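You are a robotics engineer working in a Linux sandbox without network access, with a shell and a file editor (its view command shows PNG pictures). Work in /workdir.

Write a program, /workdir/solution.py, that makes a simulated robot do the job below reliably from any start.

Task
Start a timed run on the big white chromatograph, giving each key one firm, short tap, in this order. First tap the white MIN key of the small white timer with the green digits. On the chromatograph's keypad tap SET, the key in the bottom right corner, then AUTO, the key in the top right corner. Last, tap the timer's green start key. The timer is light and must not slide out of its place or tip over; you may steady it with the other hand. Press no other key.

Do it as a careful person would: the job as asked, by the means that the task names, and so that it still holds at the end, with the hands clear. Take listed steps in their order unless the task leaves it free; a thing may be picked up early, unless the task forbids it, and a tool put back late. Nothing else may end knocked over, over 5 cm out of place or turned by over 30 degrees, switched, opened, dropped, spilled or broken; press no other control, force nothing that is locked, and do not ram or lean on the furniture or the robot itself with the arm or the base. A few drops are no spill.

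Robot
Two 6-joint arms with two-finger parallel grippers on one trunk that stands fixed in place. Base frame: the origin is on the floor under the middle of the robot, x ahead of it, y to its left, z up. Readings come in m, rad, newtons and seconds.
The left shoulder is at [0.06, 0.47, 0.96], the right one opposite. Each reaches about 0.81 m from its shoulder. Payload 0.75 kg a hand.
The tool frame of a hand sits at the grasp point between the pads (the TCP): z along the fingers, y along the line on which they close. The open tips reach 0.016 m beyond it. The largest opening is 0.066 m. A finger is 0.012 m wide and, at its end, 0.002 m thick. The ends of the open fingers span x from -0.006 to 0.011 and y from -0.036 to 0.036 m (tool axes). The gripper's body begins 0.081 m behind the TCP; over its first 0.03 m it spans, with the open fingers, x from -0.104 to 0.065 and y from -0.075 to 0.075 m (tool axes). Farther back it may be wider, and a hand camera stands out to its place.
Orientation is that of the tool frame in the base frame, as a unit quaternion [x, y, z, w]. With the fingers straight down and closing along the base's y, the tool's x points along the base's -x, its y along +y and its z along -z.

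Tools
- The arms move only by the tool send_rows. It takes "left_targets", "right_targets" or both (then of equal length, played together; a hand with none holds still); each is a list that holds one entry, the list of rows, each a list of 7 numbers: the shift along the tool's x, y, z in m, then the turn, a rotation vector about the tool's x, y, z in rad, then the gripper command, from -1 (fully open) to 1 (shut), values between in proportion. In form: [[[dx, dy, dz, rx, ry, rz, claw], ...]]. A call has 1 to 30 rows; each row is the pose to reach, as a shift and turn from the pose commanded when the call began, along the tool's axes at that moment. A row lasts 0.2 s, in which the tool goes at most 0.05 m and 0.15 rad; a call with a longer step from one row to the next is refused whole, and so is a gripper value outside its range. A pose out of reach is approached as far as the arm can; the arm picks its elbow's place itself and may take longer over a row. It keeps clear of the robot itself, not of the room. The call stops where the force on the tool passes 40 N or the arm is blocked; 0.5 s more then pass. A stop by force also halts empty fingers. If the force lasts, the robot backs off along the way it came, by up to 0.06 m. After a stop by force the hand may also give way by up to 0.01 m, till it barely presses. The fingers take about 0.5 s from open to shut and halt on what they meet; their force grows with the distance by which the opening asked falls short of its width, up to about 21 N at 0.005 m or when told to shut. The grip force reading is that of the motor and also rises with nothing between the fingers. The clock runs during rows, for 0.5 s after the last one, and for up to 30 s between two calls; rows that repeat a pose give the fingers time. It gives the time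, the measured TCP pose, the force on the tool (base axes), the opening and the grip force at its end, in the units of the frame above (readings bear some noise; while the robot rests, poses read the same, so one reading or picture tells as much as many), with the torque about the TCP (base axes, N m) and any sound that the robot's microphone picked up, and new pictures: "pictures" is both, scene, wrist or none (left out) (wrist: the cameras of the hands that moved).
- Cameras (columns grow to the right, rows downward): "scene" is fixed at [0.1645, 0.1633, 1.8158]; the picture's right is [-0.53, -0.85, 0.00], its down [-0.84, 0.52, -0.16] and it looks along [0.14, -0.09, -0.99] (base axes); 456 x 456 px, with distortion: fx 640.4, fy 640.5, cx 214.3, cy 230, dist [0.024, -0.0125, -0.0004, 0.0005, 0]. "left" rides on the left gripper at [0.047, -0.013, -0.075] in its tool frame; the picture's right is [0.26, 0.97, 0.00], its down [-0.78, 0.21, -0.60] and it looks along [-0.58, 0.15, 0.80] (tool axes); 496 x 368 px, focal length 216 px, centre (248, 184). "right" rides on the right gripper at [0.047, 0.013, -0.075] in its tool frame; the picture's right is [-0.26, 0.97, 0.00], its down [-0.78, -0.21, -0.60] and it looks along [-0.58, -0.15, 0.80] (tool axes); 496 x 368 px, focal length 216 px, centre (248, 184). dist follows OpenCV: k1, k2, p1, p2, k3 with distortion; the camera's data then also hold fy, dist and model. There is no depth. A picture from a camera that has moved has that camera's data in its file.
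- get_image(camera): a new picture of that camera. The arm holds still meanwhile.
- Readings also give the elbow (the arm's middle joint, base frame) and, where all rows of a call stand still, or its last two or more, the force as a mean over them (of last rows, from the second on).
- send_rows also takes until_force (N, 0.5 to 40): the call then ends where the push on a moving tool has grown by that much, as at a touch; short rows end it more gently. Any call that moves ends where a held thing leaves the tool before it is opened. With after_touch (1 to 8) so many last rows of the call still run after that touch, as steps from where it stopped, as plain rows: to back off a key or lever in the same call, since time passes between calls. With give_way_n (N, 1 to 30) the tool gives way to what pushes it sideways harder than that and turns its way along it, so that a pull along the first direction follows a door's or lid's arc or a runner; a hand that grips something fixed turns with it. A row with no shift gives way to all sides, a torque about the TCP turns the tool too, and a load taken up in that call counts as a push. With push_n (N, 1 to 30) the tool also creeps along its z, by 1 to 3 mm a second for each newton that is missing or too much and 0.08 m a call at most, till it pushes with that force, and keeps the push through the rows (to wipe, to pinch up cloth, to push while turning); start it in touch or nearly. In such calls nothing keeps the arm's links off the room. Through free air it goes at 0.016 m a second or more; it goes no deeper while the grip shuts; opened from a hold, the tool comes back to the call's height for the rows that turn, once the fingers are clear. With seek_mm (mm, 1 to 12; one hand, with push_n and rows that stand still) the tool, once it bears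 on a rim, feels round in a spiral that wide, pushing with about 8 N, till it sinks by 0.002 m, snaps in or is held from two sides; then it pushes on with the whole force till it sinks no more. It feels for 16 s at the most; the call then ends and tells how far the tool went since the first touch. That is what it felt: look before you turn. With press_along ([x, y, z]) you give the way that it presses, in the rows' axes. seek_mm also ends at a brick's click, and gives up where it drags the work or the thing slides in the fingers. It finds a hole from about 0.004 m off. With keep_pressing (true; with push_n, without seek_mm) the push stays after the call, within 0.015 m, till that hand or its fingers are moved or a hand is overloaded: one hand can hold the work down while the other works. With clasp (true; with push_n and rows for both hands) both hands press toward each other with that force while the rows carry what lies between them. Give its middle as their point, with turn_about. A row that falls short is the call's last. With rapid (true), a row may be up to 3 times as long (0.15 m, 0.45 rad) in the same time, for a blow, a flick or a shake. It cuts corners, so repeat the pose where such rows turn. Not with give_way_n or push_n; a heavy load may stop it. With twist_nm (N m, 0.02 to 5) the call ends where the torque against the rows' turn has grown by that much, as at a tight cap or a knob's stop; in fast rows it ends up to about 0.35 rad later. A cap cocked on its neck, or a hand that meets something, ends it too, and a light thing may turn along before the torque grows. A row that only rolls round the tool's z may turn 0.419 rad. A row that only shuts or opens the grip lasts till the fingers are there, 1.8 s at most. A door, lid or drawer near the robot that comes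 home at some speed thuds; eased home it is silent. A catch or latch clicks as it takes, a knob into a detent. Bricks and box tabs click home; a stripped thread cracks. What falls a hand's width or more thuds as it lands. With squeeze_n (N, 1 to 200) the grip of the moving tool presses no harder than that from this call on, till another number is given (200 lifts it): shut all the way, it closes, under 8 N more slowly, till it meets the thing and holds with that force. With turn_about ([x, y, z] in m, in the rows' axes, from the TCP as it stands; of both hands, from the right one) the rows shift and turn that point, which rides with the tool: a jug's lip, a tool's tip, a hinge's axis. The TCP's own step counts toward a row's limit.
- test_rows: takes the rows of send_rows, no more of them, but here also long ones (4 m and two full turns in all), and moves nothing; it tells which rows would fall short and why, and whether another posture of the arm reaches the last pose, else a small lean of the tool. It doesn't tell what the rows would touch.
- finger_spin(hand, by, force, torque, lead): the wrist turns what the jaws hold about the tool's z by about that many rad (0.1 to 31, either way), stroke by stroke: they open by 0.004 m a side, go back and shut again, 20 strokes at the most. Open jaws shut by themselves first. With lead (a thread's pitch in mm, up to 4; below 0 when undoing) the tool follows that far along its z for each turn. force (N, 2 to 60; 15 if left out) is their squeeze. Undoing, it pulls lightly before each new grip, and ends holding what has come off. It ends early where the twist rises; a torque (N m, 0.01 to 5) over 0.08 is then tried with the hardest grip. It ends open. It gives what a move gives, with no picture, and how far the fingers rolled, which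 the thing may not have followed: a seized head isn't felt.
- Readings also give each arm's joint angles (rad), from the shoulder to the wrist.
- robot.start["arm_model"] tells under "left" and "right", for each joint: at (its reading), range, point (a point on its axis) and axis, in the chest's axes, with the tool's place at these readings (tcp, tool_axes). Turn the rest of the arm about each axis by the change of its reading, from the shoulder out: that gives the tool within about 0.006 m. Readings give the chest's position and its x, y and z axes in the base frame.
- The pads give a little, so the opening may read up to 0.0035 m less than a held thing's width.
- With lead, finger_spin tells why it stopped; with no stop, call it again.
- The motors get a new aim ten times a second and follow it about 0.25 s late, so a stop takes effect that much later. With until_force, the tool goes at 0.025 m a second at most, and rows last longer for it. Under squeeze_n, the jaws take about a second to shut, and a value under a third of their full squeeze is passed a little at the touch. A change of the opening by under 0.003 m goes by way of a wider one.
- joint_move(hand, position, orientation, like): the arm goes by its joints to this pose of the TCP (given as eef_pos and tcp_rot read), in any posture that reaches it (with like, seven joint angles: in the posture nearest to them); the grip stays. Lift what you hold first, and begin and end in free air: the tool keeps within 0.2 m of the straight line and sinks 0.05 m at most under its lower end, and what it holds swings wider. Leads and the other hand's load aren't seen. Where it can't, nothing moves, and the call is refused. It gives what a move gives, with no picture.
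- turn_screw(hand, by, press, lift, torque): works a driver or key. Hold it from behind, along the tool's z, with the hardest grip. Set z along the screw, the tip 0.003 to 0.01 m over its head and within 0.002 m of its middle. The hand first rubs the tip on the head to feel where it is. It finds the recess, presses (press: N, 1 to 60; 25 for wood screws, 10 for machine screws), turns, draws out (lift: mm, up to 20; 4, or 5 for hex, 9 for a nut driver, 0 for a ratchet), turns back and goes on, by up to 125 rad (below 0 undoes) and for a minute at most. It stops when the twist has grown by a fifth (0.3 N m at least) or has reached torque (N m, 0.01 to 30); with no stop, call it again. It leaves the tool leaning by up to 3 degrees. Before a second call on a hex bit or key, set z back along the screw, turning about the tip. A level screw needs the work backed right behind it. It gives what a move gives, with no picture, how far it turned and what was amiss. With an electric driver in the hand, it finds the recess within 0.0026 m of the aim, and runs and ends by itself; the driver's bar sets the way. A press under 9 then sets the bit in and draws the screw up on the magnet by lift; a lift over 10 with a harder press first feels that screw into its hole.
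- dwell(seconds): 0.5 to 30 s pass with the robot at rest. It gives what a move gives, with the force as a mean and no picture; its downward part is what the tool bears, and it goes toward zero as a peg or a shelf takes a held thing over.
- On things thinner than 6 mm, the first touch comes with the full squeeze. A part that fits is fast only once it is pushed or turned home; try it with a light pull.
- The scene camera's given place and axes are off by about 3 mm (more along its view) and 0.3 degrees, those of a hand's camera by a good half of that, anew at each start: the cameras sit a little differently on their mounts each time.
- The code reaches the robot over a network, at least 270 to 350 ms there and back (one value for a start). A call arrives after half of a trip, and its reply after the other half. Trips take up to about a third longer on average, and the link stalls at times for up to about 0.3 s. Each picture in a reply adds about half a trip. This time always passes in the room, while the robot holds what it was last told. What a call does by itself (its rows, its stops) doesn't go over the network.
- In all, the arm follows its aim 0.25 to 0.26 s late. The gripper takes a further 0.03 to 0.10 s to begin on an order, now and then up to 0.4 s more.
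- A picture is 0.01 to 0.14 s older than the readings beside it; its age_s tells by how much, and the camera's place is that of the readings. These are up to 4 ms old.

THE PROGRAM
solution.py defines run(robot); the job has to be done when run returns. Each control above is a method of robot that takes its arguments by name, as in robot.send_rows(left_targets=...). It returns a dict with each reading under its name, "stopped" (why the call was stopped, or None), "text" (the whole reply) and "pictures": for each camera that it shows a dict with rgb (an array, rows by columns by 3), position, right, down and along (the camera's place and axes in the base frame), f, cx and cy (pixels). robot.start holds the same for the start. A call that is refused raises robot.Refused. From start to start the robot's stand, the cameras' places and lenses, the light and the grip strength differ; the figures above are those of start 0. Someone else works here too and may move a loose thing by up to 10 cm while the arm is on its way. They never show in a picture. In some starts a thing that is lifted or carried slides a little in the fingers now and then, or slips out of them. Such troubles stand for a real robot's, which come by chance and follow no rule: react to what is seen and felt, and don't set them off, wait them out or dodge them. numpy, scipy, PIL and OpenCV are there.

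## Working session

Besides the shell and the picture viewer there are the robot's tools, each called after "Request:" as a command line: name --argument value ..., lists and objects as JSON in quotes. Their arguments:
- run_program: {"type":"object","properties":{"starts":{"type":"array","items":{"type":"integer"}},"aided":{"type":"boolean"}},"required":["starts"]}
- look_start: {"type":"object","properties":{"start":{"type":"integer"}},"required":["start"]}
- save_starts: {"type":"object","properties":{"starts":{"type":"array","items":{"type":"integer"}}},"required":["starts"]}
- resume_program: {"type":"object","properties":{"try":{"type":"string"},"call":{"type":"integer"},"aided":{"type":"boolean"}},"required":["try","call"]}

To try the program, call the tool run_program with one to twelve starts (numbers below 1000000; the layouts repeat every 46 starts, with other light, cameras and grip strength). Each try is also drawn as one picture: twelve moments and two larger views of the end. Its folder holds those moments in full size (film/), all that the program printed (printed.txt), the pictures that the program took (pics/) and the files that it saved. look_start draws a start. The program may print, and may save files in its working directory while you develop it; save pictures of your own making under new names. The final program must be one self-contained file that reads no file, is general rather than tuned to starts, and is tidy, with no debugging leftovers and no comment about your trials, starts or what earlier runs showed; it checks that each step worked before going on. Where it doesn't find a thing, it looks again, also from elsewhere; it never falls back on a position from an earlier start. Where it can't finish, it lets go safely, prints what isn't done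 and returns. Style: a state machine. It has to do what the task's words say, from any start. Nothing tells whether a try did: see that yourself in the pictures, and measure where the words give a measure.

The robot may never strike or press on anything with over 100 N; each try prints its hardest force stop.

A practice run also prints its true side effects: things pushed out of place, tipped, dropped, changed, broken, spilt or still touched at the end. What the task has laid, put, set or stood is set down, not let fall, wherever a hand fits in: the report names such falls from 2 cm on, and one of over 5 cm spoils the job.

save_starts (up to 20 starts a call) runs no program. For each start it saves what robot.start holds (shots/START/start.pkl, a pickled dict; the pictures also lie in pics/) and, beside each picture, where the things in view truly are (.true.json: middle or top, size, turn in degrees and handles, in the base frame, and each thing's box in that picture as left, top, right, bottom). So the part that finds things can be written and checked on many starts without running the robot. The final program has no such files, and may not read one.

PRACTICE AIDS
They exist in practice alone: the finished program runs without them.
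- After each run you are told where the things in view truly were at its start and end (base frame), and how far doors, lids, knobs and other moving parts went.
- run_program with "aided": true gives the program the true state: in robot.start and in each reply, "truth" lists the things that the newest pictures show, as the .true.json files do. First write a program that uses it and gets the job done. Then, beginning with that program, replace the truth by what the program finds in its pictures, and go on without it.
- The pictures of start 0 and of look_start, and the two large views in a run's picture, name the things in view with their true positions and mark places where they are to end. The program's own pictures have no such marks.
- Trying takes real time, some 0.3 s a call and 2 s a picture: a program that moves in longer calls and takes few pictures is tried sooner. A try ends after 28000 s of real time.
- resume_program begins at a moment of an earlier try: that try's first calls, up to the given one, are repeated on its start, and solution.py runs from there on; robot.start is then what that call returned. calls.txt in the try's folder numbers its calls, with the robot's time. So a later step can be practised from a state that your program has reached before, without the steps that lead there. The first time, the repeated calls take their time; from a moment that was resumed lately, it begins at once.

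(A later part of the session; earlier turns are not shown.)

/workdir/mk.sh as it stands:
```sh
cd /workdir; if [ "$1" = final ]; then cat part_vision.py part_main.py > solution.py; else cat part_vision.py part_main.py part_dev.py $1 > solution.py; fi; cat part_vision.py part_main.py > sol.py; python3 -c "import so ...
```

Request:
run_program --starts '[101,102,103,110,111,112]' --aided true

```text
start 101: the program ran to its end; ended at 1999 s after 1053 calls; force stops 1, the hardest at 40 N; side effects: none; picture: runs/036_start101/film.png
truly, at the start (base frame, m): timer min key middle [0.501, 0.0, 0.738], slid to -0.0 (shut 0.0, open 0.002); set key on the white chromatograph middle [0.432, 0.188, 0.837], slid to -0.0 (shut 0.0, open 0.002); auto key on the white chromatograph middle [0.432, 0.188, 1.017], slid to -0.0 (shut 0.0, open 0.002); timer start key middle [0.501, -0.03, 0.738], slid to -0.0 (shut 0.0, open 0.002); start key on the white chromatograph middle [0.432, 0.28, 1.017], slid to -0.0 (shut 0.0, open 0.002); stop key on the white chromatograph middle [0.432, 0.234, 1.017], slid to -0.0 (shut 0.0, open 0.002); wash vial middle [0.505, 0.2, 1.223], turned -91.0 degrees; heat key on the white chromatograph middle [0.432, 0.28, 0.981], slid to -0.0 (shut 0.0, open 0.002); cool key on the white chromatograph middle [0.432, 0.234, 0.981], slid to -0.0 (shut 0.0, open 0.002); sampler carousel middle [0.54, 0.235, 1.214], turned to 0.0 degrees (shut 0.0, open 360.0); disc tray middle [0.502, -0.573, 1.04], slid to 0.0 (shut 0.0, open 0.145); ignite key on the white chromatograph middle [0.432, 0.188, 0.981], slid to -0.0 (shut 0.0, open 0.002); seven key on the white chromatograph middle [0.432, 0.28, 0.945], slid to -0.0 (shut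 0.0, open 0.002); eight key on the white chromatograph middle [0.432, 0.234, 0.945], slid to -0.0 (shut 0.0, open 0.002); nine key on the white chromatograph middle [0.432, 0.188, 0.945], slid to -0.0 (shut 0.0, open 0.002); wash vial middle [0.575, 0.2, 1.223], turned -104.0 degrees
truly, at the end (base frame, m): timer min key middle [0.509, 0.011, 0.738], slid to -0.0 (shut 0.0, open 0.002); set key on the white chromatograph middle [0.432, 0.188, 0.837], slid to -0.0 (shut 0.0, open 0.002); auto key on the white chromatograph middle [0.432, 0.188, 1.017], slid to -0.0 (shut 0.0, open 0.002); stop key on the white chromatograph middle [0.432, 0.234, 1.017], slid to -0.0 (shut 0.0, open 0.002); cool key on the white chromatograph middle [0.432, 0.234, 0.981], slid to -0.0 (shut 0.0, open 0.002); start key on the white chromatograph middle [0.432, 0.28, 1.017], slid to -0.0 (shut 0.0, open 0.002); heat key on the white chromatograph middle [0.432, 0.28, 0.981], slid to -0.0 (shut 0.0, open 0.002); ignite key on the white chromatograph middle [0.432, 0.188, 0.981], slid to -0.0 (shut 0.0, open 0.002); eight key on the white chromatograph middle [0.432, 0.234, 0.945], slid to -0.0 (shut 0.0, open 0.002); seven key on the white chromatograph middle [0.432, 0.28, 0.945], slid to -0.0 (shut 0.0, open 0.002); nine key on the white chromatograph middle [0.432, 0.188, 0.945], slid to -0.0 (shut 0.0, open 0.002); five key on the white chromatograph middle [0.432, 0.234, 0.909], slid to -0.0 (shut 0.0, open 0.002); four key on the white chromatograph middle [0.432, 0.28, 0.909], slid to -0.0 (shut 0.0, open 0.002); six key on the white chromatograph middle [0.432, 0.188, 0.909], slid to -0.0 (shut 0.0, open 0.002); two key on the white chromatograph middle [0.432, 0.234, 0.873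], slid to -0.0 (shut 0.0, open 0.002); one key on the white chromatograph middle [0.432, 0.28, 0.873], slid to -0.0 (shut 0.0, open 0.002)
truly, parts that move: timer min key slides from 0 (shut) to 2 (open) mm: -0 at the start, -0 to 0.4 on the way, -0 at the end; set key on the white chromatograph slides from 0 (shut) to 2 (open) mm: -0 at the start, -0 to -0 on the way, -0 at the end; auto key on the white chromatograph slides from 0 (shut) to 2 (open) mm: -0 at the start, -0 to -0 on the way, -0 at the end; timer start key slides from 0 (shut) to 2 (open) mm: -0 at the start, -0 to -0 on the way, -0 at the end; start key on the white chromatograph slides from 0 (shut) to 2 (open) mm: -0 at the start, -0 to -0 on the way, -0 at the end; stop key on the white chromatograph slides from 0 (shut) to 2 (open) mm: -0 at the start, -0 to -0 on the way, -0 at the end; heat key on the white chromatograph slides from 0 (shut) to 2 (open) mm: -0 at the start, -0 to -0 on the way, -0 at the end; cool key on the white chromatograph slides from 0 (shut) to 2 (open) mm: -0 at the start, -0 to -0 on the way, -0 at the end

start 102: the program ran to its end; ended at 2009 s after 1040 calls; force stops 1, the hardest at 40 N; side effects: none; picture: runs/036_start102/film.png
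truly, at the start (base frame, m): timer min key middle [0.551, -0.05, 0.738], slid to -0.0 (shut 0.0, open 0.002); set key on the white chromatograph middle [0.482, 0.138, 0.837], slid to -0.0 (shut 0.0, open 0.002); auto key on the white chromatograph middle [0.482, 0.138, 1.017], slid to -0.0 (shut 0.0, open 0.002); timer start key middle [0.551, -0.08, 0.738], slid to -0.0 (shut 0.0, open 0.002); stop key on the white chromatograph middle [0.482, 0.184, 1.017], slid to -0.0 (shut 0.0, open 0.002); start key on the white chromatograph middle [0.482, 0.23, 1.017], slid to -0.0 (shut 0.0, open 0.002); cool key on the white chromatograph middle [0.482, 0.184, 0.981], slid to -0.0 (shut 0.0, open 0.002); ignite key on the white chromatograph middle [0.482, 0.138, 0.981], slid to -0.0 (shut 0.0, open 0.002); heat key on the white chromatograph middle [0.482, 0.23, 0.981], slid to -0.0 (shut 0.0, open 0.002); eight key on the white chromatograph middle [0.482, 0.184, 0.945], slid to -0.0 (shut 0.0, open 0.002); nine key on the white chromatograph middle [0.482, 0.138, 0.945], slid to -0.0 (shut 0.0, open 0.002); seven key on the white chromatograph middle [0.482, 0.23, 0.945], slid to -0.0 (shut 0.0, open 0.002); wash vial middle [0.555, 0.15, 1.223], turned -91.0 degrees; five key on the white chromatograph middle [0.482, 0.184, 0.909], slid to -0.0 (shut 0.0, open 0.002); six key on the white chromatograph middle [0.482, 0.138, 0.909], slid to -0.0 (shut 0.0, open 0.002); four key on the white chromatograph middle [0.482, 0.23, 0.909], slid to -0.0 (shut 0.0, open 0.002)
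truly, at the end (base frame, m): timer min key middle [0.559, -0.034, 0.738], slid to -0.0 (shut 0.0, open 0.002); set key on the white chromatograph middle [0.482, 0.138, 0.837], slid to -0.0 (shut 0.0, open 0.002); auto key on the white chromatograph middle [0.482, 0.138, 1.017], slid to -0.0 (shut 0.0, open 0.002); timer start key middle [0.551, -0.063, 0.738], slid to -0.0 (shut 0.0, open 0.002); start key on the white chromatograph middle [0.482, 0.23, 1.017], slid to -0.0 (shut 0.0, open 0.002); stop key on the white chromatograph middle [0.482, 0.184, 1.017], slid to -0.0 (shut 0.0, open 0.002); heat key on the white chromatograph middle [0.482, 0.23, 0.981], slid to -0.0 (shut 0.0, open 0.002); cool key on the white chromatograph middle [0.482, 0.184, 0.981], slid to -0.0 (shut 0.0, open 0.002); seven key on the white chromatograph middle [0.482, 0.23, 0.945], slid to -0.0 (shut 0.0, open 0.002); eight key on the white chromatograph middle [0.482, 0.184, 0.945], slid to -0.0 (shut 0.0, open 0.002); ignite key on the white chromatograph middle [0.482, 0.138, 0.981], slid to -0.0 (shut 0.0, open 0.002); nine key on the white chromatograph middle [0.482, 0.138, 0.945], slid to -0.0 (shut 0.0, open 0.002); four key on the white chromatograph middle [0.482, 0.23, 0.909], slid to -0.0 (shut 0.0, open 0.002); five key on the white chromatograph middle [0.482, 0.184, 0.909], slid to -0.0 (shut 0.0, open 0.002); six key on the white chromatograph middle [0.482, 0.138, 0.909], slid to -0.0 (shut 0.0, open 0.002); one key on the white chromatograph middle [0.482, 0.23, 0.873], slid to -0.0 (shut 0.0, open 0.002)
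truly, parts that move: timer min key slides from 0 (shut) to 2 (open) mm: -0 at the start, -0 to -0 on the way, -0 at the end; set key on the white chromatograph slides from 0 (shut) to 2 (open) mm: -0 at the start, -0 to 1.1 on the way, -0 at the end; auto key on the white chromatograph slides from 0 (shut) to 2 (open) mm: -0 at the start, -0 to -0 on the way, -0 at the end; timer start key slides from 0 (shut) to 2 (open) mm: -0 at the start, -0 to -0 on the way, -0 at the end; stop key on the white chromatograph slides from 0 (shut) to 2 (open) mm: -0 at the start, -0 to -0 on the way, -0 at the end; start key on the white chromatograph slides from 0 (shut) to 2 (open) mm: -0 at the start, -0 to -0 on the way, -0 at the end; cool key on the white chromatograph slides from 0 (shut) to 2 (open) mm: -0 at the start, -0 to -0 on the way, -0 at the end; ignite key on the white chromatograph slides from 0 (shut) to 2 (open) mm: -0 at the start, -0 to -0 on the way, -0 at the end

start 103: the program ran to its end; ended at 1977 s after 1052 calls; force stops 1, the hardest at 40 N; side effects: none; picture: runs/036_start103/film.png
truly, at the start (base frame, m): timer min key middle [0.501, -0.05, 0.738], slid to -0.0 (shut 0.0, open 0.002); set key on the white chromatograph middle [0.432, 0.138, 0.837], slid to -0.0 (shut 0.0, open 0.002); auto key on the white chromatograph middle [0.432, 0.138, 1.017], slid to -0.0 (shut 0.0, open 0.002); timer start key middle [0.501, -0.08, 0.738], slid to -0.0 (shut 0.0, open 0.002); stop key on the white chromatograph middle [0.432, 0.184, 1.017], slid to -0.0 (shut 0.0, open 0.002); start key on the white chromatograph middle [0.432, 0.23, 1.017], slid to -0.0 (shut 0.0, open 0.002); cool key on the white chromatograph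 middle [0.432, 0.184, 0.981], slid to -0.0 (shut 0.0, open 0.002); ignite key on the white chromatograph middle [0.432, 0.138, 0.981], slid to -0.0 (shut 0.0, open 0.002); heat key on the white chromatograph middle [0.432, 0.23, 0.981], slid to -0.0 (shut 0.0, open 0.002); eight key on the white chromatograph middle [0.432, 0.184, 0.945], slid to -0.0 (shut 0.0, open 0.002); nine key on the white chromatograph middle [0.432, 0.138, 0.945], slid to -0.0 (shut 0.0, open 0.002); wash vial middle [0.505, 0.15, 1.223], turned -91.0 degrees; seven key on the white chromatograph middle [0.432, 0.23, 0.945], slid to -0.0 (shut 0.0, open 0.002); five key on the white chromatograph middle [0.432, 0.184, 0.909], slid to -0.0 (shut 0.0, open 0.002); six key on the white chromatograph middle [0.432, 0.138, 0.909], slid to -0.0 (shut 0.0, open 0.002); sampler carousel middle [0.54, 0.185, 1.214], turned to 0.0 degrees (shut 0.0, open 360.0)
truly, at the end (base frame, m): timer min key middle [0.508, -0.042, 0.738], slid to -0.0 (shut 0.0, open 0.002); auto key on the white chromatograph middle [0.432, 0.138, 1.017], slid to -0.0 (shut 0.0, open 0.002); timer start key middle [0.504, -0.072, 0.738], slid to -0.0 (shut 0.0, open 0.002); stop key on the white chromatograph middle [0.432, 0.184, 1.017], slid to -0.0 (shut 0.0, open 0.002); cool key on the white chromatograph middle [0.432, 0.184, 0.981], slid to -0.0 (shut 0.0, open 0.002); start key on the white chromatograph middle [0.432, 0.23, 1.017], slid to -0.0 (shut 0.0, open 0.002); heat key on the white chromatograph middle [0.432, 0.23, 0.981], slid to -0.0 (shut 0.0, open 0.002); eight key on the white chromatograph middle [0.432, 0.184, 0.945], slid to -0.0 (shut 0.0, open 0.002); ignite key on the white chromatograph middle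 [0.432, 0.138, 0.981], slid to -0.0 (shut 0.0, open 0.002); seven key on the white chromatograph middle [0.432, 0.23, 0.945], slid to -0.0 (shut 0.0, open 0.002); nine key on the white chromatograph middle [0.432, 0.138, 0.945], slid to -0.0 (shut 0.0, open 0.002); five key on the white chromatograph middle [0.432, 0.184, 0.909], slid to -0.0 (shut 0.0, open 0.002); four key on the white chromatograph middle [0.432, 0.23, 0.909], slid to -0.0 (shut 0.0, open 0.002); six key on the white chromatograph middle [0.432, 0.138, 0.909], slid to -0.0 (shut 0.0, open 0.002); two key on the white chromatograph middle [0.432, 0.184, 0.873], slid to -0.0 (shut 0.0, open 0.002); one key on the white chromatograph middle [0.432, 0.23, 0.873], slid to -0.0 (shut 0.0, open 0.002)
truly, parts that move: timer min key slides from 0 (shut) to 2 (open) mm: -0 at the start, -0 to -0 on the way, -0 at the end; set key on the white chromatograph slides from 0 (shut) to 2 (open) mm: -0 at the start, -0 to 0.9 on the way, -0 at the end; auto key on the white chromatograph slides from 0 (shut) to 2 (open) mm: -0 at the start, -0 to -0 on the way, -0 at the end; timer start key slides from 0 (shut) to 2 (open) mm: -0 at the start, -0 to -0 on the way, -0 at the end; stop key on the white chromatograph slides from 0 (shut) to 2 (open) mm: -0 at the start, -0 to -0 on the way, -0 at the end; start key on the white chromatograph slides from 0 (shut) to 2 (open) mm: -0 at the start, -0 to -0 on the way, -0 at the end; cool key on the white chromatograph slides from 0 (shut) to 2 (open) mm: -0 at the start, -0 to -0 on the way, -0 at the end; ignite key on the white chromatograph slides from 0 (shut) to 2 (open) mm: -0 at the start, -0 to -0 on the way, -0 at the end

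start 110: the program ran to its end; ended at 2032 s after 1042 calls; force stops 1, the hardest at 40 N; side effects: none; picture: runs/036_start110/film.png
truly, at the start (base frame, m): timer min key middle [0.501, 0.0, 0.738], slid to -0.0 (shut 0.0, open 0.002); set key on the white chromatograph middle [0.432, 0.188, 0.837], slid to -0.0 (shut 0.0, open 0.002); auto key on the white chromatograph middle [0.432, 0.188, 1.017], slid to -0.0 (shut 0.0, open 0.002); timer start key middle [0.501, -0.03, 0.738], slid to -0.0 (shut 0.0, open 0.002); start key on the white chromatograph middle [0.432, 0.28, 1.017], slid to -0.0 (shut 0.0, open 0.002); stop key on the white chromatograph middle [0.432, 0.234, 1.017], slid to -0.0 (shut 0.0, open 0.002); heat key on the white chromatograph middle [0.432, 0.28, 0.981], slid to -0.0 (shut 0.0, open 0.002); cool key on the white chromatograph middle [0.432, 0.234, 0.981], slid to -0.0 (shut 0.0, open 0.002); ignite key on the white chromatograph middle [0.432, 0.188, 0.981], slid to -0.0 (shut 0.0, open 0.002); seven key on the white chromatograph middle [0.432, 0.28, 0.945], slid to -0.0 (shut 0.0, open 0.002); eight key on the white chromatograph middle [0.432, 0.234, 0.945], slid to -0.0 (shut 0.0, open 0.002); wash vial middle [0.505, 0.2, 1.223], turned -91.0 degrees; nine key on the white chromatograph middle [0.432, 0.188, 0.945], slid to -0.0 (shut 0.0, open 0.002); four key on the white chromatograph middle [0.432, 0.28, 0.909], slid to -0.0 (shut 0.0, open 0.002); sampler carousel middle [0.54, 0.235, 1.214], turned to 0.0 degrees (shut 0.0, open 360.0); five key on the white chromatograph middle [0.432, 0.234, 0.909], slid to -0.0 (shut 0.0, open 0.002)
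truly, at the end (base frame, m): timer min key middle [0.507, 0.01, 0.738], slid to -0.0 (shut 0.0, open 0.002); set key on the white chromatograph middle [0.432, 0.188, 0.837], slid to -0.0 (shut 0.0, open 0.002); auto key on the white chromatograph middle [0.432, 0.188, 1.017], slid to -0.0 (shut 0.0, open 0.002); timer start key middle [0.502, -0.019, 0.738], slid to -0.0 (shut 0.0, open 0.002); stop key on the white chromatograph middle [0.432, 0.234, 1.017], slid to -0.0 (shut 0.0, open 0.002); start key on the white chromatograph middle [0.432, 0.28, 1.017], slid to -0.0 (shut 0.0, open 0.002); cool key on the white chromatograph middle [0.432, 0.234, 0.981], slid to -0.0 (shut 0.0, open 0.002); heat key on the white chromatograph middle [0.432, 0.28, 0.981], slid to -0.0 (shut 0.0, open 0.002); eight key on the white chromatograph middle [0.432, 0.234, 0.945], slid to -0.0 (shut 0.0, open 0.002); seven key on the white chromatograph middle [0.432, 0.28, 0.945], slid to -0.0 (shut 0.0, open 0.002); ignite key on the white chromatograph middle [0.432, 0.188, 0.981], slid to -0.0 (shut 0.0, open 0.002); nine key on the white chromatograph middle [0.432, 0.188, 0.945], slid to -0.0 (shut 0.0, open 0.002); five key on the white chromatograph middle [0.432, 0.234, 0.909], slid to -0.0 (shut 0.0, open 0.002); four key on the white chromatograph middle [0.432, 0.28, 0.909], slid to -0.0 (shut 0.0, open 0.002); six key on the white chromatograph middle [0.432, 0.188, 0.909], slid to -0.0 (shut 0.0, open 0.002); two key on the white chromatograph middle [0.432, 0.234, 0.873], slid to -0.0 (shut 0.0, open 0.002)
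truly, parts that move: timer min key slides from 0 (shut) to 2 (open) mm: -0 at the start, -0 to -0 on the way, -0 at the end; set key on the white chromatograph slides from 0 (shut) to 2 (open) mm: -0 at the start, -0 to 0.7 on the way, -0 at the end; auto key on the white chromatograph slides from 0 (shut) to 2 (open) mm: -0 at the start, -0 to -0 on the way, -0 at the end; timer start key slides from 0 (shut) to 2 (open) mm: -0 at the start, -0 to -0 on the way, -0 at the end; start key on the white chromatograph slides from 0 (shut) to 2 (open) mm: -0 at the start, -0 to -0 on the way, -0 at the end; stop key on the white chromatograph slides from 0 (shut) to 2 (open) mm: -0 at the start, -0 to -0 on the way, -0 at the end; heat key on the white chromatograph slides from 0 (shut) to 2 (open) mm: -0 at the start, -0 to -0 on the way, -0 at the end; cool key on the white chromatograph slides from 0 (shut) to 2 (open) mm: -0 at the start, -0 to -0 on the way, -0 at the end

start 111: the program ran to its end; ended at 1988 s after 1042 calls; force stops 1, the hardest at 40 N; side effects: none; picture: runs/036_start111/film.png
truly, at the start (base frame, m): timer min key middle [0.551, -0.05, 0.738], slid to -0.0 (shut 0.0, open 0.002); set key on the white chromatograph middle [0.482, 0.138, 0.837], slid to -0.0 (shut 0.0, open 0.002); auto key on the white chromatograph middle [0.482, 0.138, 1.017], slid to -0.0 (shut 0.0, open 0.002); timer start key middle [0.551, -0.08, 0.738], slid to -0.0 (shut 0.0, open 0.002); stop key on the white chromatograph middle [0.482, 0.184, 1.017], slid to -0.0 (shut 0.0, open 0.002); start key on the white chromatograph middle [0.482, 0.23, 1.017], slid to -0.0 (shut 0.0, open 0.002); cool key on the white chromatograph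 middle [0.482, 0.184, 0.981], slid to -0.0 (shut 0.0, open 0.002); ignite key on the white chromatograph middle [0.482, 0.138, 0.981], slid to -0.0 (shut 0.0, open 0.002); heat key on the white chromatograph middle [0.482, 0.23, 0.981], slid to -0.0 (shut 0.0, open 0.002); eight key on the white chromatograph middle [0.482, 0.184, 0.945], slid to -0.0 (shut 0.0, open 0.002); nine key on the white chromatograph middle [0.482, 0.138, 0.945], slid to -0.0 (shut 0.0, open 0.002); seven key on the white chromatograph middle [0.482, 0.23, 0.945], slid to -0.0 (shut 0.0, open 0.002); wash vial middle [0.555, 0.15, 1.223], turned -91.0 degrees; five key on the white chromatograph middle [0.482, 0.184, 0.909], slid to -0.0 (shut 0.0, open 0.002); six key on the white chromatograph middle [0.482, 0.138, 0.909], slid to -0.0 (shut 0.0, open 0.002); four key on the white chromatograph middle [0.482, 0.23, 0.909], slid to -0.0 (shut 0.0, open 0.002)
truly, at the end (base frame, m): timer min key middle [0.557, -0.042, 0.738], slid to -0.0 (shut 0.0, open 0.002); set key on the white chromatograph middle [0.482, 0.138, 0.837], slid to -0.0 (shut 0.0, open 0.002); auto key on the white chromatograph middle [0.482, 0.138, 1.017], slid to -0.0 (shut 0.0, open 0.002); timer start key middle [0.553, -0.072, 0.738], slid to -0.0 (shut 0.0, open 0.002); stop key on the white chromatograph middle [0.482, 0.184, 1.017], slid to -0.0 (shut 0.0, open 0.002); cool key on the white chromatograph middle [0.482, 0.184, 0.981], slid to -0.0 (shut 0.0, open 0.002); start key on the white chromatograph middle [0.482, 0.23, 1.017], slid to -0.0 (shut 0.0, open 0.002); ignite key on the white chromatograph middle [0.482, 0.138, 0.981], slid to -0.0 (shut 0.0, open 0.002); heat key on the white chromatograph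 middle [0.482, 0.23, 0.981], slid to -0.0 (shut 0.0, open 0.002); eight key on the white chromatograph middle [0.482, 0.184, 0.945], slid to -0.0 (shut 0.0, open 0.002); nine key on the white chromatograph middle [0.482, 0.138, 0.945], slid to -0.0 (shut 0.0, open 0.002); seven key on the white chromatograph middle [0.482, 0.23, 0.945], slid to -0.0 (shut 0.0, open 0.002); five key on the white chromatograph middle [0.482, 0.184, 0.909], slid to -0.0 (shut 0.0, open 0.002); six key on the white chromatograph middle [0.482, 0.138, 0.909], slid to -0.0 (shut 0.0, open 0.002); four key on the white chromatograph middle [0.482, 0.23, 0.909], slid to -0.0 (shut 0.0, open 0.002); two key on the white chromatograph middle [0.482, 0.184, 0.873], slid to -0.0 (shut 0.0, open 0.002)
truly, parts that move: timer min key slides from 0 (shut) to 2 (open) mm: -0 at the start, -0 to -0 on the way, -0 at the end; set key on the white chromatograph slides from 0 (shut) to 2 (open) mm: -0 at the start, -0 to 0.4 on the way, -0 at the end; auto key on the white chromatograph slides from 0 (shut) to 2 (open) mm: -0 at the start, -0 to -0 on the way, -0 at the end; timer start key slides from 0 (shut) to 2 (open) mm: -0 at the start, -0 to -0 on the way, -0 at the end; stop key on the white chromatograph slides from 0 (shut) to 2 (open) mm: -0 at the start, -0 to -0 on the way, -0 at the end; start key on the white chromatograph slides from 0 (shut) to 2 (open) mm: -0 at the start, -0 to -0 on the way, -0 at the end; cool key on the white chromatograph slides from 0 (shut) to 2 (open) mm: -0 at the start, -0 to -0 on the way, -0 at the end; ignite key on the white chromatograph slides from 0 (shut) to 2 (open) mm: -0 at the start, -0 to -0 on the way, -0 at the end

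start 112: the program ran to its end; ended at 1994 s after 1037 calls; force stops 0; side effects: none; picture: runs/036_start112/film.png
truly, at the start (base frame, m): timer min key middle [0.501, -0.05, 0.738], slid to -0.0 (shut 0.0, open 0.002); set key on the white chromatograph middle [0.432, 0.138, 0.837], slid to -0.0 (shut 0.0, open 0.002); auto key on the white chromatograph middle [0.432, 0.138, 1.017], slid to -0.0 (shut 0.0, open 0.002); timer start key middle [0.501, -0.08, 0.738], slid to -0.0 (shut 0.0, open 0.002); stop key on the white chromatograph middle [0.432, 0.184, 1.017], slid to -0.0 (shut 0.0, open 0.002); start key on the white chromatograph middle [0.432, 0.23, 1.017], slid to -0.0 (shut 0.0, open 0.002); cool key on the white chromatograph middle [0.432, 0.184, 0.981], slid to -0.0 (shut 0.0, open 0.002); ignite key on the white chromatograph middle [0.432, 0.138, 0.981], slid to -0.0 (shut 0.0, open 0.002); heat key on the white chromatograph middle [0.432, 0.23, 0.981], slid to -0.0 (shut 0.0, open 0.002); eight key on the white chromatograph middle [0.432, 0.184, 0.945], slid to -0.0 (shut 0.0, open 0.002); nine key on the white chromatograph middle [0.432, 0.138, 0.945], slid to -0.0 (shut 0.0, open 0.002); wash vial middle [0.505, 0.15, 1.223], turned -91.0 degrees; seven key on the white chromatograph middle [0.432, 0.23, 0.945], slid to -0.0 (shut 0.0, open 0.002); five key on the white chromatograph middle [0.432, 0.184, 0.909], slid to -0.0 (shut 0.0, open 0.002); sampler carousel middle [0.54, 0.185, 1.214], turned to 0.0 degrees (shut 0.0, open 360.0); six key on the white chromatograph middle [0.432, 0.138, 0.909], slid to -0.0 (shut 0.0, open 0.002)
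truly, at the end (base frame, m): timer min key middle [0.507, -0.042, 0.738], slid to -0.0 (shut 0.0, open 0.002); set key on the white chromatograph middle [0.432, 0.138, 0.837], slid to -0.0 (shut 0.0, open 0.002); auto key on the white chromatograph middle [0.432, 0.138, 1.017], slid to -0.0 (shut 0.0, open 0.002); timer start key middle [0.503, -0.071, 0.738], slid to -0.0 (shut 0.0, open 0.002); stop key on the white chromatograph middle [0.432, 0.184, 1.017], slid to -0.0 (shut 0.0, open 0.002); cool key on the white chromatograph middle [0.432, 0.184, 0.981], slid to -0.0 (shut 0.0, open 0.002); start key on the white chromatograph middle [0.432, 0.23, 1.017], slid to -0.0 (shut 0.0, open 0.002); heat key on the white chromatograph middle [0.432, 0.23, 0.981], slid to -0.0 (shut 0.0, open 0.002); ignite key on the white chromatograph middle [0.432, 0.138, 0.981], slid to -0.0 (shut 0.0, open 0.002); eight key on the white chromatograph middle [0.432, 0.184, 0.945], slid to -0.0 (shut 0.0, open 0.002); seven key on the white chromatograph middle [0.432, 0.23, 0.945], slid to -0.0 (shut 0.0, open 0.002); nine key on the white chromatograph middle [0.432, 0.138, 0.945], slid to -0.0 (shut 0.0, open 0.002); five key on the white chromatograph middle [0.432, 0.184, 0.909], slid to -0.0 (shut 0.0, open 0.002); four key on the white chromatograph middle [0.432, 0.23, 0.909], slid to -0.0 (shut 0.0, open 0.002); six key on the white chromatograph middle [0.432, 0.138, 0.909], slid to -0.0 (shut 0.0, open 0.002); two key on the white chromatograph middle [0.432, 0.184, 0.873], slid to -0.0 (shut 0.0, open 0.002)
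truly, parts that move: timer min key slides from 0 (shut) to 2 (open) mm: -0 at the start, -0 to -0 on the way, -0 at the end; set key on the white chromatograph slides from 0 (shut) to 2 (open) mm: -0 at the start, -0 to -0 on the way, -0 at the end; auto key on the white chromatograph slides from 0 (shut) to 2 (open) mm: -0 at the start, -0 to -0 on the way, -0 at the end; timer start key slides from 0 (shut) to 2 (open) mm: -0 at the start, -0 to -0 on the way, -0 at the end; stop key on the white chromatograph slides from 0 (shut) to 2 (open) mm: -0 at the start, -0 to -0 on the way, -0 at the end; start key on the white chromatograph slides from 0 (shut) to 2 (open) mm: -0 at the start, -0 to -0 on the way, -0 at the end; cool key on the white chromatograph slides from 0 (shut) to 2 (open) mm: -0 at the start, -0 to -0 on the way, -0 at the end; ignite key on the white chromatograph slides from 0 (shut) to 2 (open) mm: -0 at the start, -0 to -0 on the way, -0 at the end
```

```bash
cd /workdir && sh mk.sh final; python3 res13.py 036
```

```text
036_start101 MIN clicks [ 3 86 56  4  1] counts [52 97  1] stops 1 SET [ 0 70] stops 0 {}
036_start102 MIN clicks [  3 106  41] counts [52 97  1] stops 0 SET [ 0 68  1  1] stops 1 {}
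036_start103 MIN clicks [  4 108  37   1] counts [51 99] stops 0 SET [ 0 68  1  0  1] stops 1 {}
036_start110 MIN clicks [ 9 96 44] counts [50 99] stops 0 SET [ 0 69  0  0  1] stops 1 {'the timer is not where it was ': 1}
036_start111 MIN clicks [27 80 42  1] counts [56 89  5] stops 0 SET [ 0 67  2  0  1] stops 1 {}
036_start112 MIN clicks [ 8 93 49] counts [56 89  5] stops 0 SET [ 0 70] stops 0 {}
MIN noclick 54/899 0:-4.46 pitch:-0.43 yaw:+1.75 roll:-0.65 way:+0.13 wy:-0.25 depth:-0.90 ow:-0.37 oy:+0.19 ol:-0.10 up:-0.45 flat:+0.05 n:-0.15 se 0.18
MIN 2click 276/845 0:-0.81 pitch:-0.71 yaw:+0.49 roll:-0.37 way:+0.54 wy:+0.06 depth:-0.15 ow:+0.32 oy:-0.15 ol:-0.01 up:+0.10 flat:-0.60 n:-0.04 se 0.08
MIN stop 1/899 [[49.1, 21.1, -4.2, 67.7, -17.7, 9.3, 63.6, -21.2, 62.2, -1.1, -0.0, 147.0]]
miss 317/899 0:-2.19 pitch:+0.19 yaw:-0.00 roll:+0.18 way:-0.03 wy:-0.02 depth:-0.33 ow:-0.26 oy:-0.01 ol:-0.12 up:+0.09 flat:+0.50 n:+4.35 se 0.14
2count 12/582 0:-4.13 pitch:-0.49 yaw:-0.09 roll:-0.07 way:-0.54 wy:-0.45 depth:+0.24 ow:-0.37 oy:+0.16 ol:-0.42 up:-0.08 flat:-0.24 n:+0.32 se 0.32
  pitch 38.6: z20 c81 s0 m67 d4 | 41.6: z9 c57 s0 m71 d2 | 44.8: z11 c49 s0 m55 d3 | 48.1: z6 c39 s1 m63 d2 | 51.4: z8 c50 s0 m61 d1
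  yaw 14.8: z0 c59 s0 m54 d3 | 19.9: z0 c48 s1 m70 d3 | 25.1: z6 c61 s0 m62 d3 | 31.0: z16 c62 s0 m63 d2 | 37.1: z32 c46 s0 m68 d1
  roll -19.4: z13 c63 s0 m66 d3 | -14.4: z21 c54 s0 m65 d1 | -9.3: z9 c52 s0 m59 d2 | -4.1: z5 c59 s1 m69 d3 | 1.2: z6 c48 s0 m58 d3
  way 58.2: z7 c32 s0 m71 d4 | 60.5: z11 c42 s0 m62 d2 | 62.8: z15 c52 s0 m60 d3 | 64.9: z12 c70 s0 m60 d3 | 66.9: z9 c80 s1 m64 d0
  depth 8.9: z20 c57 s0 m62 d2 | 9.2: z14 c54 s1 m68 d2 | 9.4: z10 c59 s0 m69 d2 | 9.7: z9 c55 s0 m60 d2 | 10.0: z1 c51 s0 m58 d4
  up -1.7: z17 c51 s0 m58 d3 | -1.1: z10 c51 s1 m62 d2 | -0.5: z12 c55 s0 m64 d3 | 0.1: z9 c59 s0 m70 d4 | 0.7: z6 c60 s0 m63 d0
  flat -0.1: z2 c50 s1 m71 d2 | 0.0: z1 c44 s0 m47 d4 | 0.1: z3 c55 s0 m61 d2 | 0.2: z9 c62 s0 m67 d2 | 0.3: z39 c65 s0 m71 d2
SET noclick 0/420 []
SET 2click 8/420 0:-4.23 pitch:-0.22 yaw:+0.59 roll:-0.05 way:+0.29 wy:+0.14 depth:+0.12 ow:+0.16 oy:-0.08 ol:+0.21 se 0.37
SET stop 4/420 0:-5.71 pitch:+0.57 yaw:+0.52 roll:+0.31 way:+0.42 wy:+0.35 depth:+0.99 ow:+0.21 oy:-0.41 ol:-0.09 se 0.55
  way -0.3: z0 c1 s0 | 1.2: z0 c2 s1 | 2.6: z0 c1 s1 | 3.9: z0 c1 s1 | 5.2: z0 c3 s1
  wy -0.0: z0 c1 s0 | 1.9: z0 c1 s1 | 3.8: z0 c3 s1 | 5.4: z0 c2 s1 | 7.1: z0 c1 s1
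  depth 7.3: z0 c2 s0 | 7.5: z0 c1 s1 | 7.7: z0 c1 s0 | 7.9: z0 c1 s0 | 8.1: z0 c3 s3
  oy -18.6: z0 c2 s2 | -15.8: z0 c2 s0 | -13.3: z0 c1 s1 | -10.7: z0 c1 s0 | -7.8: z0 c2 s1
err [(-9, 51, 12)]
dbl [(-20, 39, 38, 58, 2, 1, False), (-20, 44, 26, 62, 2, 2, False), (-19, 42, 15, 65, 2, 1, False), (-15, 39, 24, 62, 2, 2, False), (-11, 51, 24, 60, 2, 1, False), (-10, 42, 19, 59, 2, 1, False), (-5, 45, 22, 60, 2, 2, False), (-5, 48, 14, 63, 2, 2, False), (-4, 39, 31, 65, 2, 2, False), (0, 38, 19, 65, 2, 2, False), (1, 45, 32, 57, 2, 2, False), (3, 49, 16, 59, 2, 1, False)]
```

```bash
cd /workdir && cmp solution.py sol.py; python3 - <<'E'
import pickle,glob,numpy as np
for f in sorted(glob.glob('runs/03[56]_*/res.pkl')):
    T=[r for r in pickle.load(open(f,'rb')) if 'd' in r]
    print(f[5:17],''.join(str(r['d']) for r in T[:104]))
E
```

```text
035_start101 1234567890123456789012345678901123458789012345679012458789002234567
035_start105 123456789012345678901234567890123456789012345678901123456789
035_start106 12345678901234567890123456789012345678902345678901234567890123
035_start107 123345667890123567890112345678901234567890123456789012356789012345
035_start108 123456789012345678901234567890123456789012345678901233457890123456
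035_start109 123456789901234566789012334578901234556789012345678901234567890123
036_start101 12345678901234567890123456789012345878901234587890123456789012345878901234567890123467890123456789999999
036_start102 12345678901234567890123456789012345678901234587890123456789012345678901234567890123456780123456789999999
036_start103 12344567890123456789012345678901234567890123456678901234567890123456789012345678901234567890123456789999
036_start110 12345678901234567890123456789012345678901234567890123456789001234567890123456789012345678990012345678999
036_start111 12345679011113345677890012456789012345678901223456789011123456789012345667890123457789012345678901234567
036_start112 23456789012234567890123456789012345678901234567890124567890123456890123456890123456890123456778899999999
```

```bash
cd /workdir && cat mk.sh && cat part_main.py
```

```text
cd /workdir; if [ "$1" = final ]; then cat part_vision.py part_main.py > solution.py; else cat part_vision.py part_main.py part_dev.py $1 > solution.py; fi; cat part_vision.py part_main.py > sol.py; python3 -c "import solution"


# ---------------------------------------------------------------- moving

class Arm:
    """One arm with its hand's camera.

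    Friction keeps each joint a little behind its command, on the side that it came from (`lean`).
    Every row leads by that much, so that short moves and reversals come out true.
    """

    def __init__(self, robot, side):
        self.robot, self.side = robot, side
        start = robot.start
        model = start["arm_model"][side]
        chest = Pose(np.array(start["chest position"]), np.array(start["chest axes"]).T)
        self.turning = np.any(model["axis"], axis=1)
        self.rest = np.array(model["at"])[self.turning]
        self.pivots = chest.place(model["point"])[self.turning]
        self.hinges = unit(np.array(model["axis"])[self.turning] @ chest.axes.T)
        self.rest_tool = Pose(chest.place(model["tcp"]), squared_up(chest.axes @ np.array(model["tool_axes"]).T))
        self.shoulder = self.pivots[1]
        self.lean = np.zeros(6)
        self.grip = OPEN
        self.clicked = False
        self.take_readings(start)

        self.mount = self.tool.holding(View(start["pictures"][side]).pose)
        self.mount_measured = False
        self.brightest = 0
        self.take_picture(start)

    def take_readings(self, reply):
        self.tool = Pose(np.array(reply[f"{self.side}_eef_pos"]),
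                         Rotation.from_quat(reply[f"{self.side}_tcp_rot"]).as_matrix())
        self.joints = self.inverse(self.tool, np.array(reply[f"{self.side}_joint angles"])[self.turning])
        self.opening = reply[f"{self.side}_opening"]

    def take_picture(self, reply):
        self.view = View(reply["pictures"][self.side], self.tool.carry(self.mount))
        if self.grip == OPEN and not self.mount_measured:
            self.brightest = np.maximum(self.brightest, self.view.rgb.max(2))
            seat = camera_seat(self.view, self.brightest, self.tool, self.opening)
            if seat is not None:
                self.mount, self.mount_measured = seat, True
                self.view.pose = self.tool.carry(self.mount)
        self.view.hide_fingers(self.tool, self.opening)

    def forward(self, joints):
        """The tool's pose and the Jacobian at these joint angles."""
        link = Pose(np.zeros(3), np.eye(3))
        pivots, hinges = [], []
        for pivot, hinge, angle in zip(self.pivots, self.hinges, joints - self.rest):
            pivots.append(link.place(pivot))
            hinges.append(link.axes @ hinge)
            link = link.moved(by=hinges[-1] * angle, about=pivots[-1])
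        tool = link.carry(self.rest_tool)
        return tool, np.hstack([np.cross(hinges, tool.at - pivots), hinges]).T

    def inverse(self, pose, joints):
        for _ in range(40):
            tool, jacobian = self.forward(joints)
            error = np.append(*tool.way_to(pose))
            if np.abs(error).max() < 1e-6:
                break
            step = np.linalg.solve(jacobian.T @ jacobian + 1e-5 * np.eye(6), jacobian.T @ error)
            joints = joints + step * min(1, 0.3 / np.abs(step).max())
        return joints

    def ease(self, pose):
        """How freely the tool can move at a pose: 0 out of reach, or with a straight elbow or wrist."""
        tool, jacobian = self.forward(self.inverse(pose, self.joints))
        return np.linalg.svd(jacobian)[1][-1] * (np.linalg.norm(tool.at - pose.at) < MM)

    def command(self, joints, lean):
        outreach = np.linalg.norm((self.forward(joints)[0].at - self.shoulder)[:2])
        return self.forward(joints + lean * (JOINT_LAG + JOINT_LAG_PER_M * outreach))[0]

    def play(self, poses, **options):
        """Go through these poses in one call: one a row, or two rows where the lead makes the step too long."""
        joints, lean = self.joints, self.lean
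        origin = self.command(joints, lean)
        longest = LONGEST_ROW * (3 if options.get("rapid") else 1)
        rows = [np.zeros(6)]
        for pose in poses:
            step = self.inverse(pose, joints) - joints
            joints, lean = joints + step, np.where(np.abs(step) > 2e-4, np.sign(step), lean)
            row = (np.array(origin.way_to(self.command(joints, lean))) @ origin.axes).ravel()
            parts = 1 + int(np.linalg.norm((row - rows[-1])[:3]) / longest)
            rows.extend(np.linspace(rows[-1], row, parts + 1)[1:])
        targets = [[[*row.tolist(), self.grip] for row in rows[1:]]]
        reply = self.robot.send_rows(**{f"{self.side}_targets": targets}, **options)
        self.lean = np.zeros(6) if reply["stopped"] else lean
        self.clicked |= "click" in (reply.get("heard") or "")
        self.take_readings(reply)
        return reply

    def move(self, *goals, grip):
        """Go in straight lines through the goals, come to rest and take a picture."""
        poses = [self.tool]
        for goal in goals:
            begin = poses[-1]
            shift, by = begin.way_to(goal)
            count = int(np.ceil(max(np.linalg.norm(shift) / 0.022, np.linalg.norm(by) / 0.08, 1)))
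            poses += [begin.moved(shift * part, by * part) for part in np.arange(1, count + 1) / count]
        poses = poses[1:] + poses[-1:] * (2 if grip == self.grip else max(2, 7 - len(poses)))
        self.grip = grip
        while poses:
            reply = self.play(poses[:POSES_A_CALL], pictures="none" if poses[POSES_A_CALL:] else "wrist")
            if reply["stopped"]:
                raise Trouble(f"the {self.side} arm was stopped: {reply['stopped']}")
            poses = poses[POSES_A_CALL:]
        self.take_picture(reply)


# ---------------------------------------------------------------- the job

def pointing(pitch, yaw, roll=0):
    """Tool axes for fingers that point so many degrees down and to the left, with the camera underneath."""
    return turn(UP * yaw * DEG) @ turn([0, (90 + pitch) * DEG, 0]) @ turn([0, 0, roll * DEG])


def heading_for(pitch, yaw):
    return pointing(pitch, yaw)[:, 2]


# side: the arm that works this panel. attitudes: the hand's angles to it, best first.
# way: the fingertip's direction onto a key. rebound: its shift off the key, which must not drag on it.
# surveys: the distances from which the whole panel is looked at. aside: the shift that then clears the hand.
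# lookouts: places close to the trunk, with pitch and yaw, from which to search.
Station = namedtuple("Station", "face side attitudes way rebound surveys aside lookouts")

# The timer is tapped steeply from above, so that the push holds it to the bench.
AT_TIMER = Station(
    TIMER, "right", attitudes=[(55, 15), (55, 25), (50, 35), (55, 0), (45, 45)],
    way=heading_for(66, -8), rebound=-0.066 * heading_for(70, -18),
    surveys=(0.13, 0.085), aside=(-0.06, -0.08, 0.11),
    lookouts=[(0.27, -0.12, 1.00, 75, 10), (0.27, 0.02, 1.02, 80, 20), (0.27, -0.30, 1.00, 70, 10),
              (0.27, -0.08, 0.92, 55, 15), (0.27, -0.45, 1.05, 75, 0)])
AT_KEYPAD = Station(
    KEYPAD, "left", attitudes=[(20, -8, 14), (25, -25, 14)],
    way=heading_for(-2, 4), rebound=-0.060 * heading_for(8, -8),
    surveys=(0.12,), aside=(-0.01, 0.02, 0.02),
    lookouts=[(0.27, 0.24, 1.08, 50, -12), (0.28, 0.20, 1.02, 30, -15), (0.27, 0.08, 1.06, 45, -25),
              (0.28, 0.36, 1.08, 50, -10)])

# depth: how far below the key's top the fingertip is sent. The lagging arm turns back about halfway there.
Step = namedtuple("Step", "station label depth")
STEPS = [Step(AT_TIMER, "MIN", 9 * MM), Step(AT_KEYPAD, "SET", 7.6 * MM),
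         Step(AT_KEYPAD, "AUTO", 9.5 * MM), Step(AT_TIMER, "START", 9 * MM)]

State = Enum("State", "FIND SURVEY CHECK AIM TAP RETREAT CLEAR RECOVER GIVE_UP DONE")


class Job:
    """For each key: FIND, SURVEY, CHECK, then AIM, TAP, RETREAT and CHECK again till the tap has taken."""

    def __init__(self, robot):
        self.robot = robot
        self.arms = {side: Arm(robot, side) for side in ("left", "right")}
        self.steps = list(STEPS)
        self.station = self.steps[0].station
        self.panel = None  # pose of the panel in hand, as this arm's readings have it
        self.attitude = None  # the tool's axes for tapping it
        self.minutes_before = None
        self.taps = 0
        self.troubles = 0

    def run(self):
        state = State.FIND
        while state is not State.DONE:
            try:
                state = getattr(self, state.name.lower())()
            except (Trouble, self.robot.Refused) as trouble:
                print(f"{state.name}: {trouble}")
                self.troubles += 1
                if state is State.GIVE_UP:
                    return
                state = State.RECOVER if self.troubles <= MOST_TROUBLES else State.GIVE_UP

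    @property
    def arm(self):
        return self.arms[self.station.side]

    @property
    def key(self):
        return self.station.face.keys[self.steps[0].label]

    @property
    def more_to_do_here(self):
        return bool(self.steps) and self.steps[0].station is self.station

    @property
    def stance(self):
        """How the panel is turned from one that stands level and faces the robot."""
        return self.panel.axes @ self.station.face.level_axes.T

    def before(self, point, distance):
        """The tool's pose with the fingertip so far short of a point of the panel."""
        tip = self.panel.place(point) - distance * self.stance @ self.station.way
        return Pose(tip - self.attitude @ TIP, self.attitude)

    def survey_pose(self, distance):
        return self.before((0, 0, 0), distance)

    def choose_attitude(self):
        options = []
        for angles in self.station.attitudes:
            self.attitude = self.stance @ pointing(*angles)
            ease = min(map(self.arm.ease, (self.before(self.key, 0), self.survey_pose(self.station.surveys[0]))))
            options.append((min(ease, ENOUGH_EASE), self.attitude))
        ease, self.attitude = max(options, key=lambda option: option[0])
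        if ease == 0:
            raise Trouble(f"the {self.station.face.name} is out of reach")

    def follow_panel(self, reach, sway, marks):
        fix = track(self.station.face, self.arm.view, self.panel, reach, sway)
        if fix is None or fix.marks < marks:
            raise Trouble(f"the {self.station.face.name} is not where it was last seen")
        self.panel = fix.pose

    def back_off(self):
        """Draw shut fingers back from the panel, till they are free to open."""
        for _ in range(4):
            if self.arm.grip == OPEN or -self.panel.local(self.arm.tool.place(TIP))[2] > FREE_GAP:
                return
            self.arm.play([self.arm.tool.moved(self.stance @ self.station.rebound)], rapid=True)
        raise Trouble(f"the fingers don't come free of the {self.station.face.name}")

    def drawn_in(self):
        """The tool's pose near the trunk, where a hand that still points straight down has room to swing."""
        tool = self.arm.tool
        hanging = tool.axes[2, 2] < -np.cos(10 * DEG)
        return tool.moved([min(NEAR_TRUNK - tool.at[0], 0) * hanging, 0, 0])

    def views(self):
        """Ever more pictures to search: the hand's own, the room's, then those from the lookouts."""
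        yield self.arm.view
        yield View(self.robot.get_image(camera="scene")["pictures"]["scene"])
        for *at, pitch, yaw in self.station.lookouts:
            self.arm.move(self.drawn_in(), Pose(np.array(at), pointing(pitch, yaw)), grip=OPEN)
            yield self.arm.view

    def timer_runs(self):
        seconds = read_digit(self.arm.view, self.panel, SECONDS)
        for _ in range(3):
            self.arm.move(self.arm.tool, grip=OPEN)
            if read_digit(self.arm.view, self.panel, SECONDS) != seconds:
                return True
        return False

    def tap_took(self):
        if self.station is AT_KEYPAD:
            return self.arm.clicked
        minutes = read_digit(self.arm.view, self.panel, MINUTES)
        if self.steps[0].label == "START":
            return minutes != self.minutes_before and self.timer_runs()
        if minutes > self.minutes_before + 1:
            print(f"The MIN key bounced: the timer went from {self.minutes_before} to {minutes} minutes.")
        return minutes != self.minutes_before

    # ------------------------------------------------------------ the states

    def find(self):
        for view in self.views():
            self.panel = spot(self.station.face, view, self.arm.shoulder)
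            if self.panel is not None and self.arm.mount_measured:
                return State.SURVEY
        raise Trouble(f"the {self.station.face.name} was not found")

    def survey(self):
        for distance in self.station.surveys:
            for _ in range(3):
                self.choose_attitude()
                self.arm.move(self.drawn_in(), self.survey_pose(distance), grip=OPEN)
                self.panel = spot(self.station.face, self.arm.view, self.arm.shoulder) or self.panel
                self.follow_panel(12, 5 * DEG, marks=3)
                self.follow_panel(4, 5 * DEG, marks=4)
                if np.linalg.norm(self.survey_pose(distance).at - self.arm.tool.at) < 0.3 * distance:
                    break
            else:
                raise Trouble(f"the hand doesn't get in front of the {self.station.face.name}")
        return State.CHECK

    def check(self):
        if self.taps == 0:
            if self.station is AT_TIMER:
                self.minutes_before = read_digit(self.arm.view, self.panel, MINUTES)
            return State.AIM
        if not self.tap_took():
            return State.AIM if self.taps < MOST_TAPS else State.GIVE_UP
        self.steps.pop(0)
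        self.taps = self.troubles = 0
        return State.CHECK if self.more_to_do_here else State.CLEAR

    def aim(self):
        self.choose_attitude()
        for distance, tolerance in APPROACH:
            for _ in range(4):
                self.arm.move(self.before(self.key, distance), grip=SHUT)
                self.follow_panel(15, 0.5 * DEG, marks=2)
                if np.linalg.norm(self.before(self.key, distance).place(TIP) - self.arm.tool.place(TIP)) < tolerance:
                    break
            else:
                raise Trouble("the fingertip doesn't settle in front of the key")
        if self.arm.opening > 3 * MM:
            raise Trouble("the fingers are not shut")
        return State.TAP

    def tap(self):
        """In and out in one call, with no rest between: a fingertip that lingers slips and makes the key chatter."""
        self.attitude = self.arm.tool.axes
        depth = self.steps[0].depth + self.taps * DEEPER
        self.arm.clicked = False
        self.arm.play([self.before(self.key, PRESS_STEP - depth), self.before(self.key, -depth),
                       self.before(self.key, 0).moved(self.stance @ self.station.rebound)], rapid=True)
        self.taps += 1
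        return State.RETREAT

    def retreat(self):
        self.back_off()
        self.arm.move(self.survey_pose(self.station.surveys[-1]), grip=OPEN)
        self.follow_panel(15, 3 * DEG, marks=4)
        return State.CHECK

    def clear(self):
        self.arm.move(self.arm.tool.moved(self.station.aside), grip=OPEN)
        if not self.steps:
            return State.DONE
        self.station = self.steps[0].station
        return State.FIND

    def recover(self):
        self.back_off()
        self.arm.move(self.arm.tool, grip=OPEN)
        return State.FIND if self.more_to_do_here else State.CLEAR

    def give_up(self):
        left = [f"{step.label} on the {step.station.face.name}" for step in self.steps]
        print("Not done:", ", ".join(left) or "moving the hand aside")
        self.back_off()
        return State.DONE


def run(robot):
    Job(robot).run()
```

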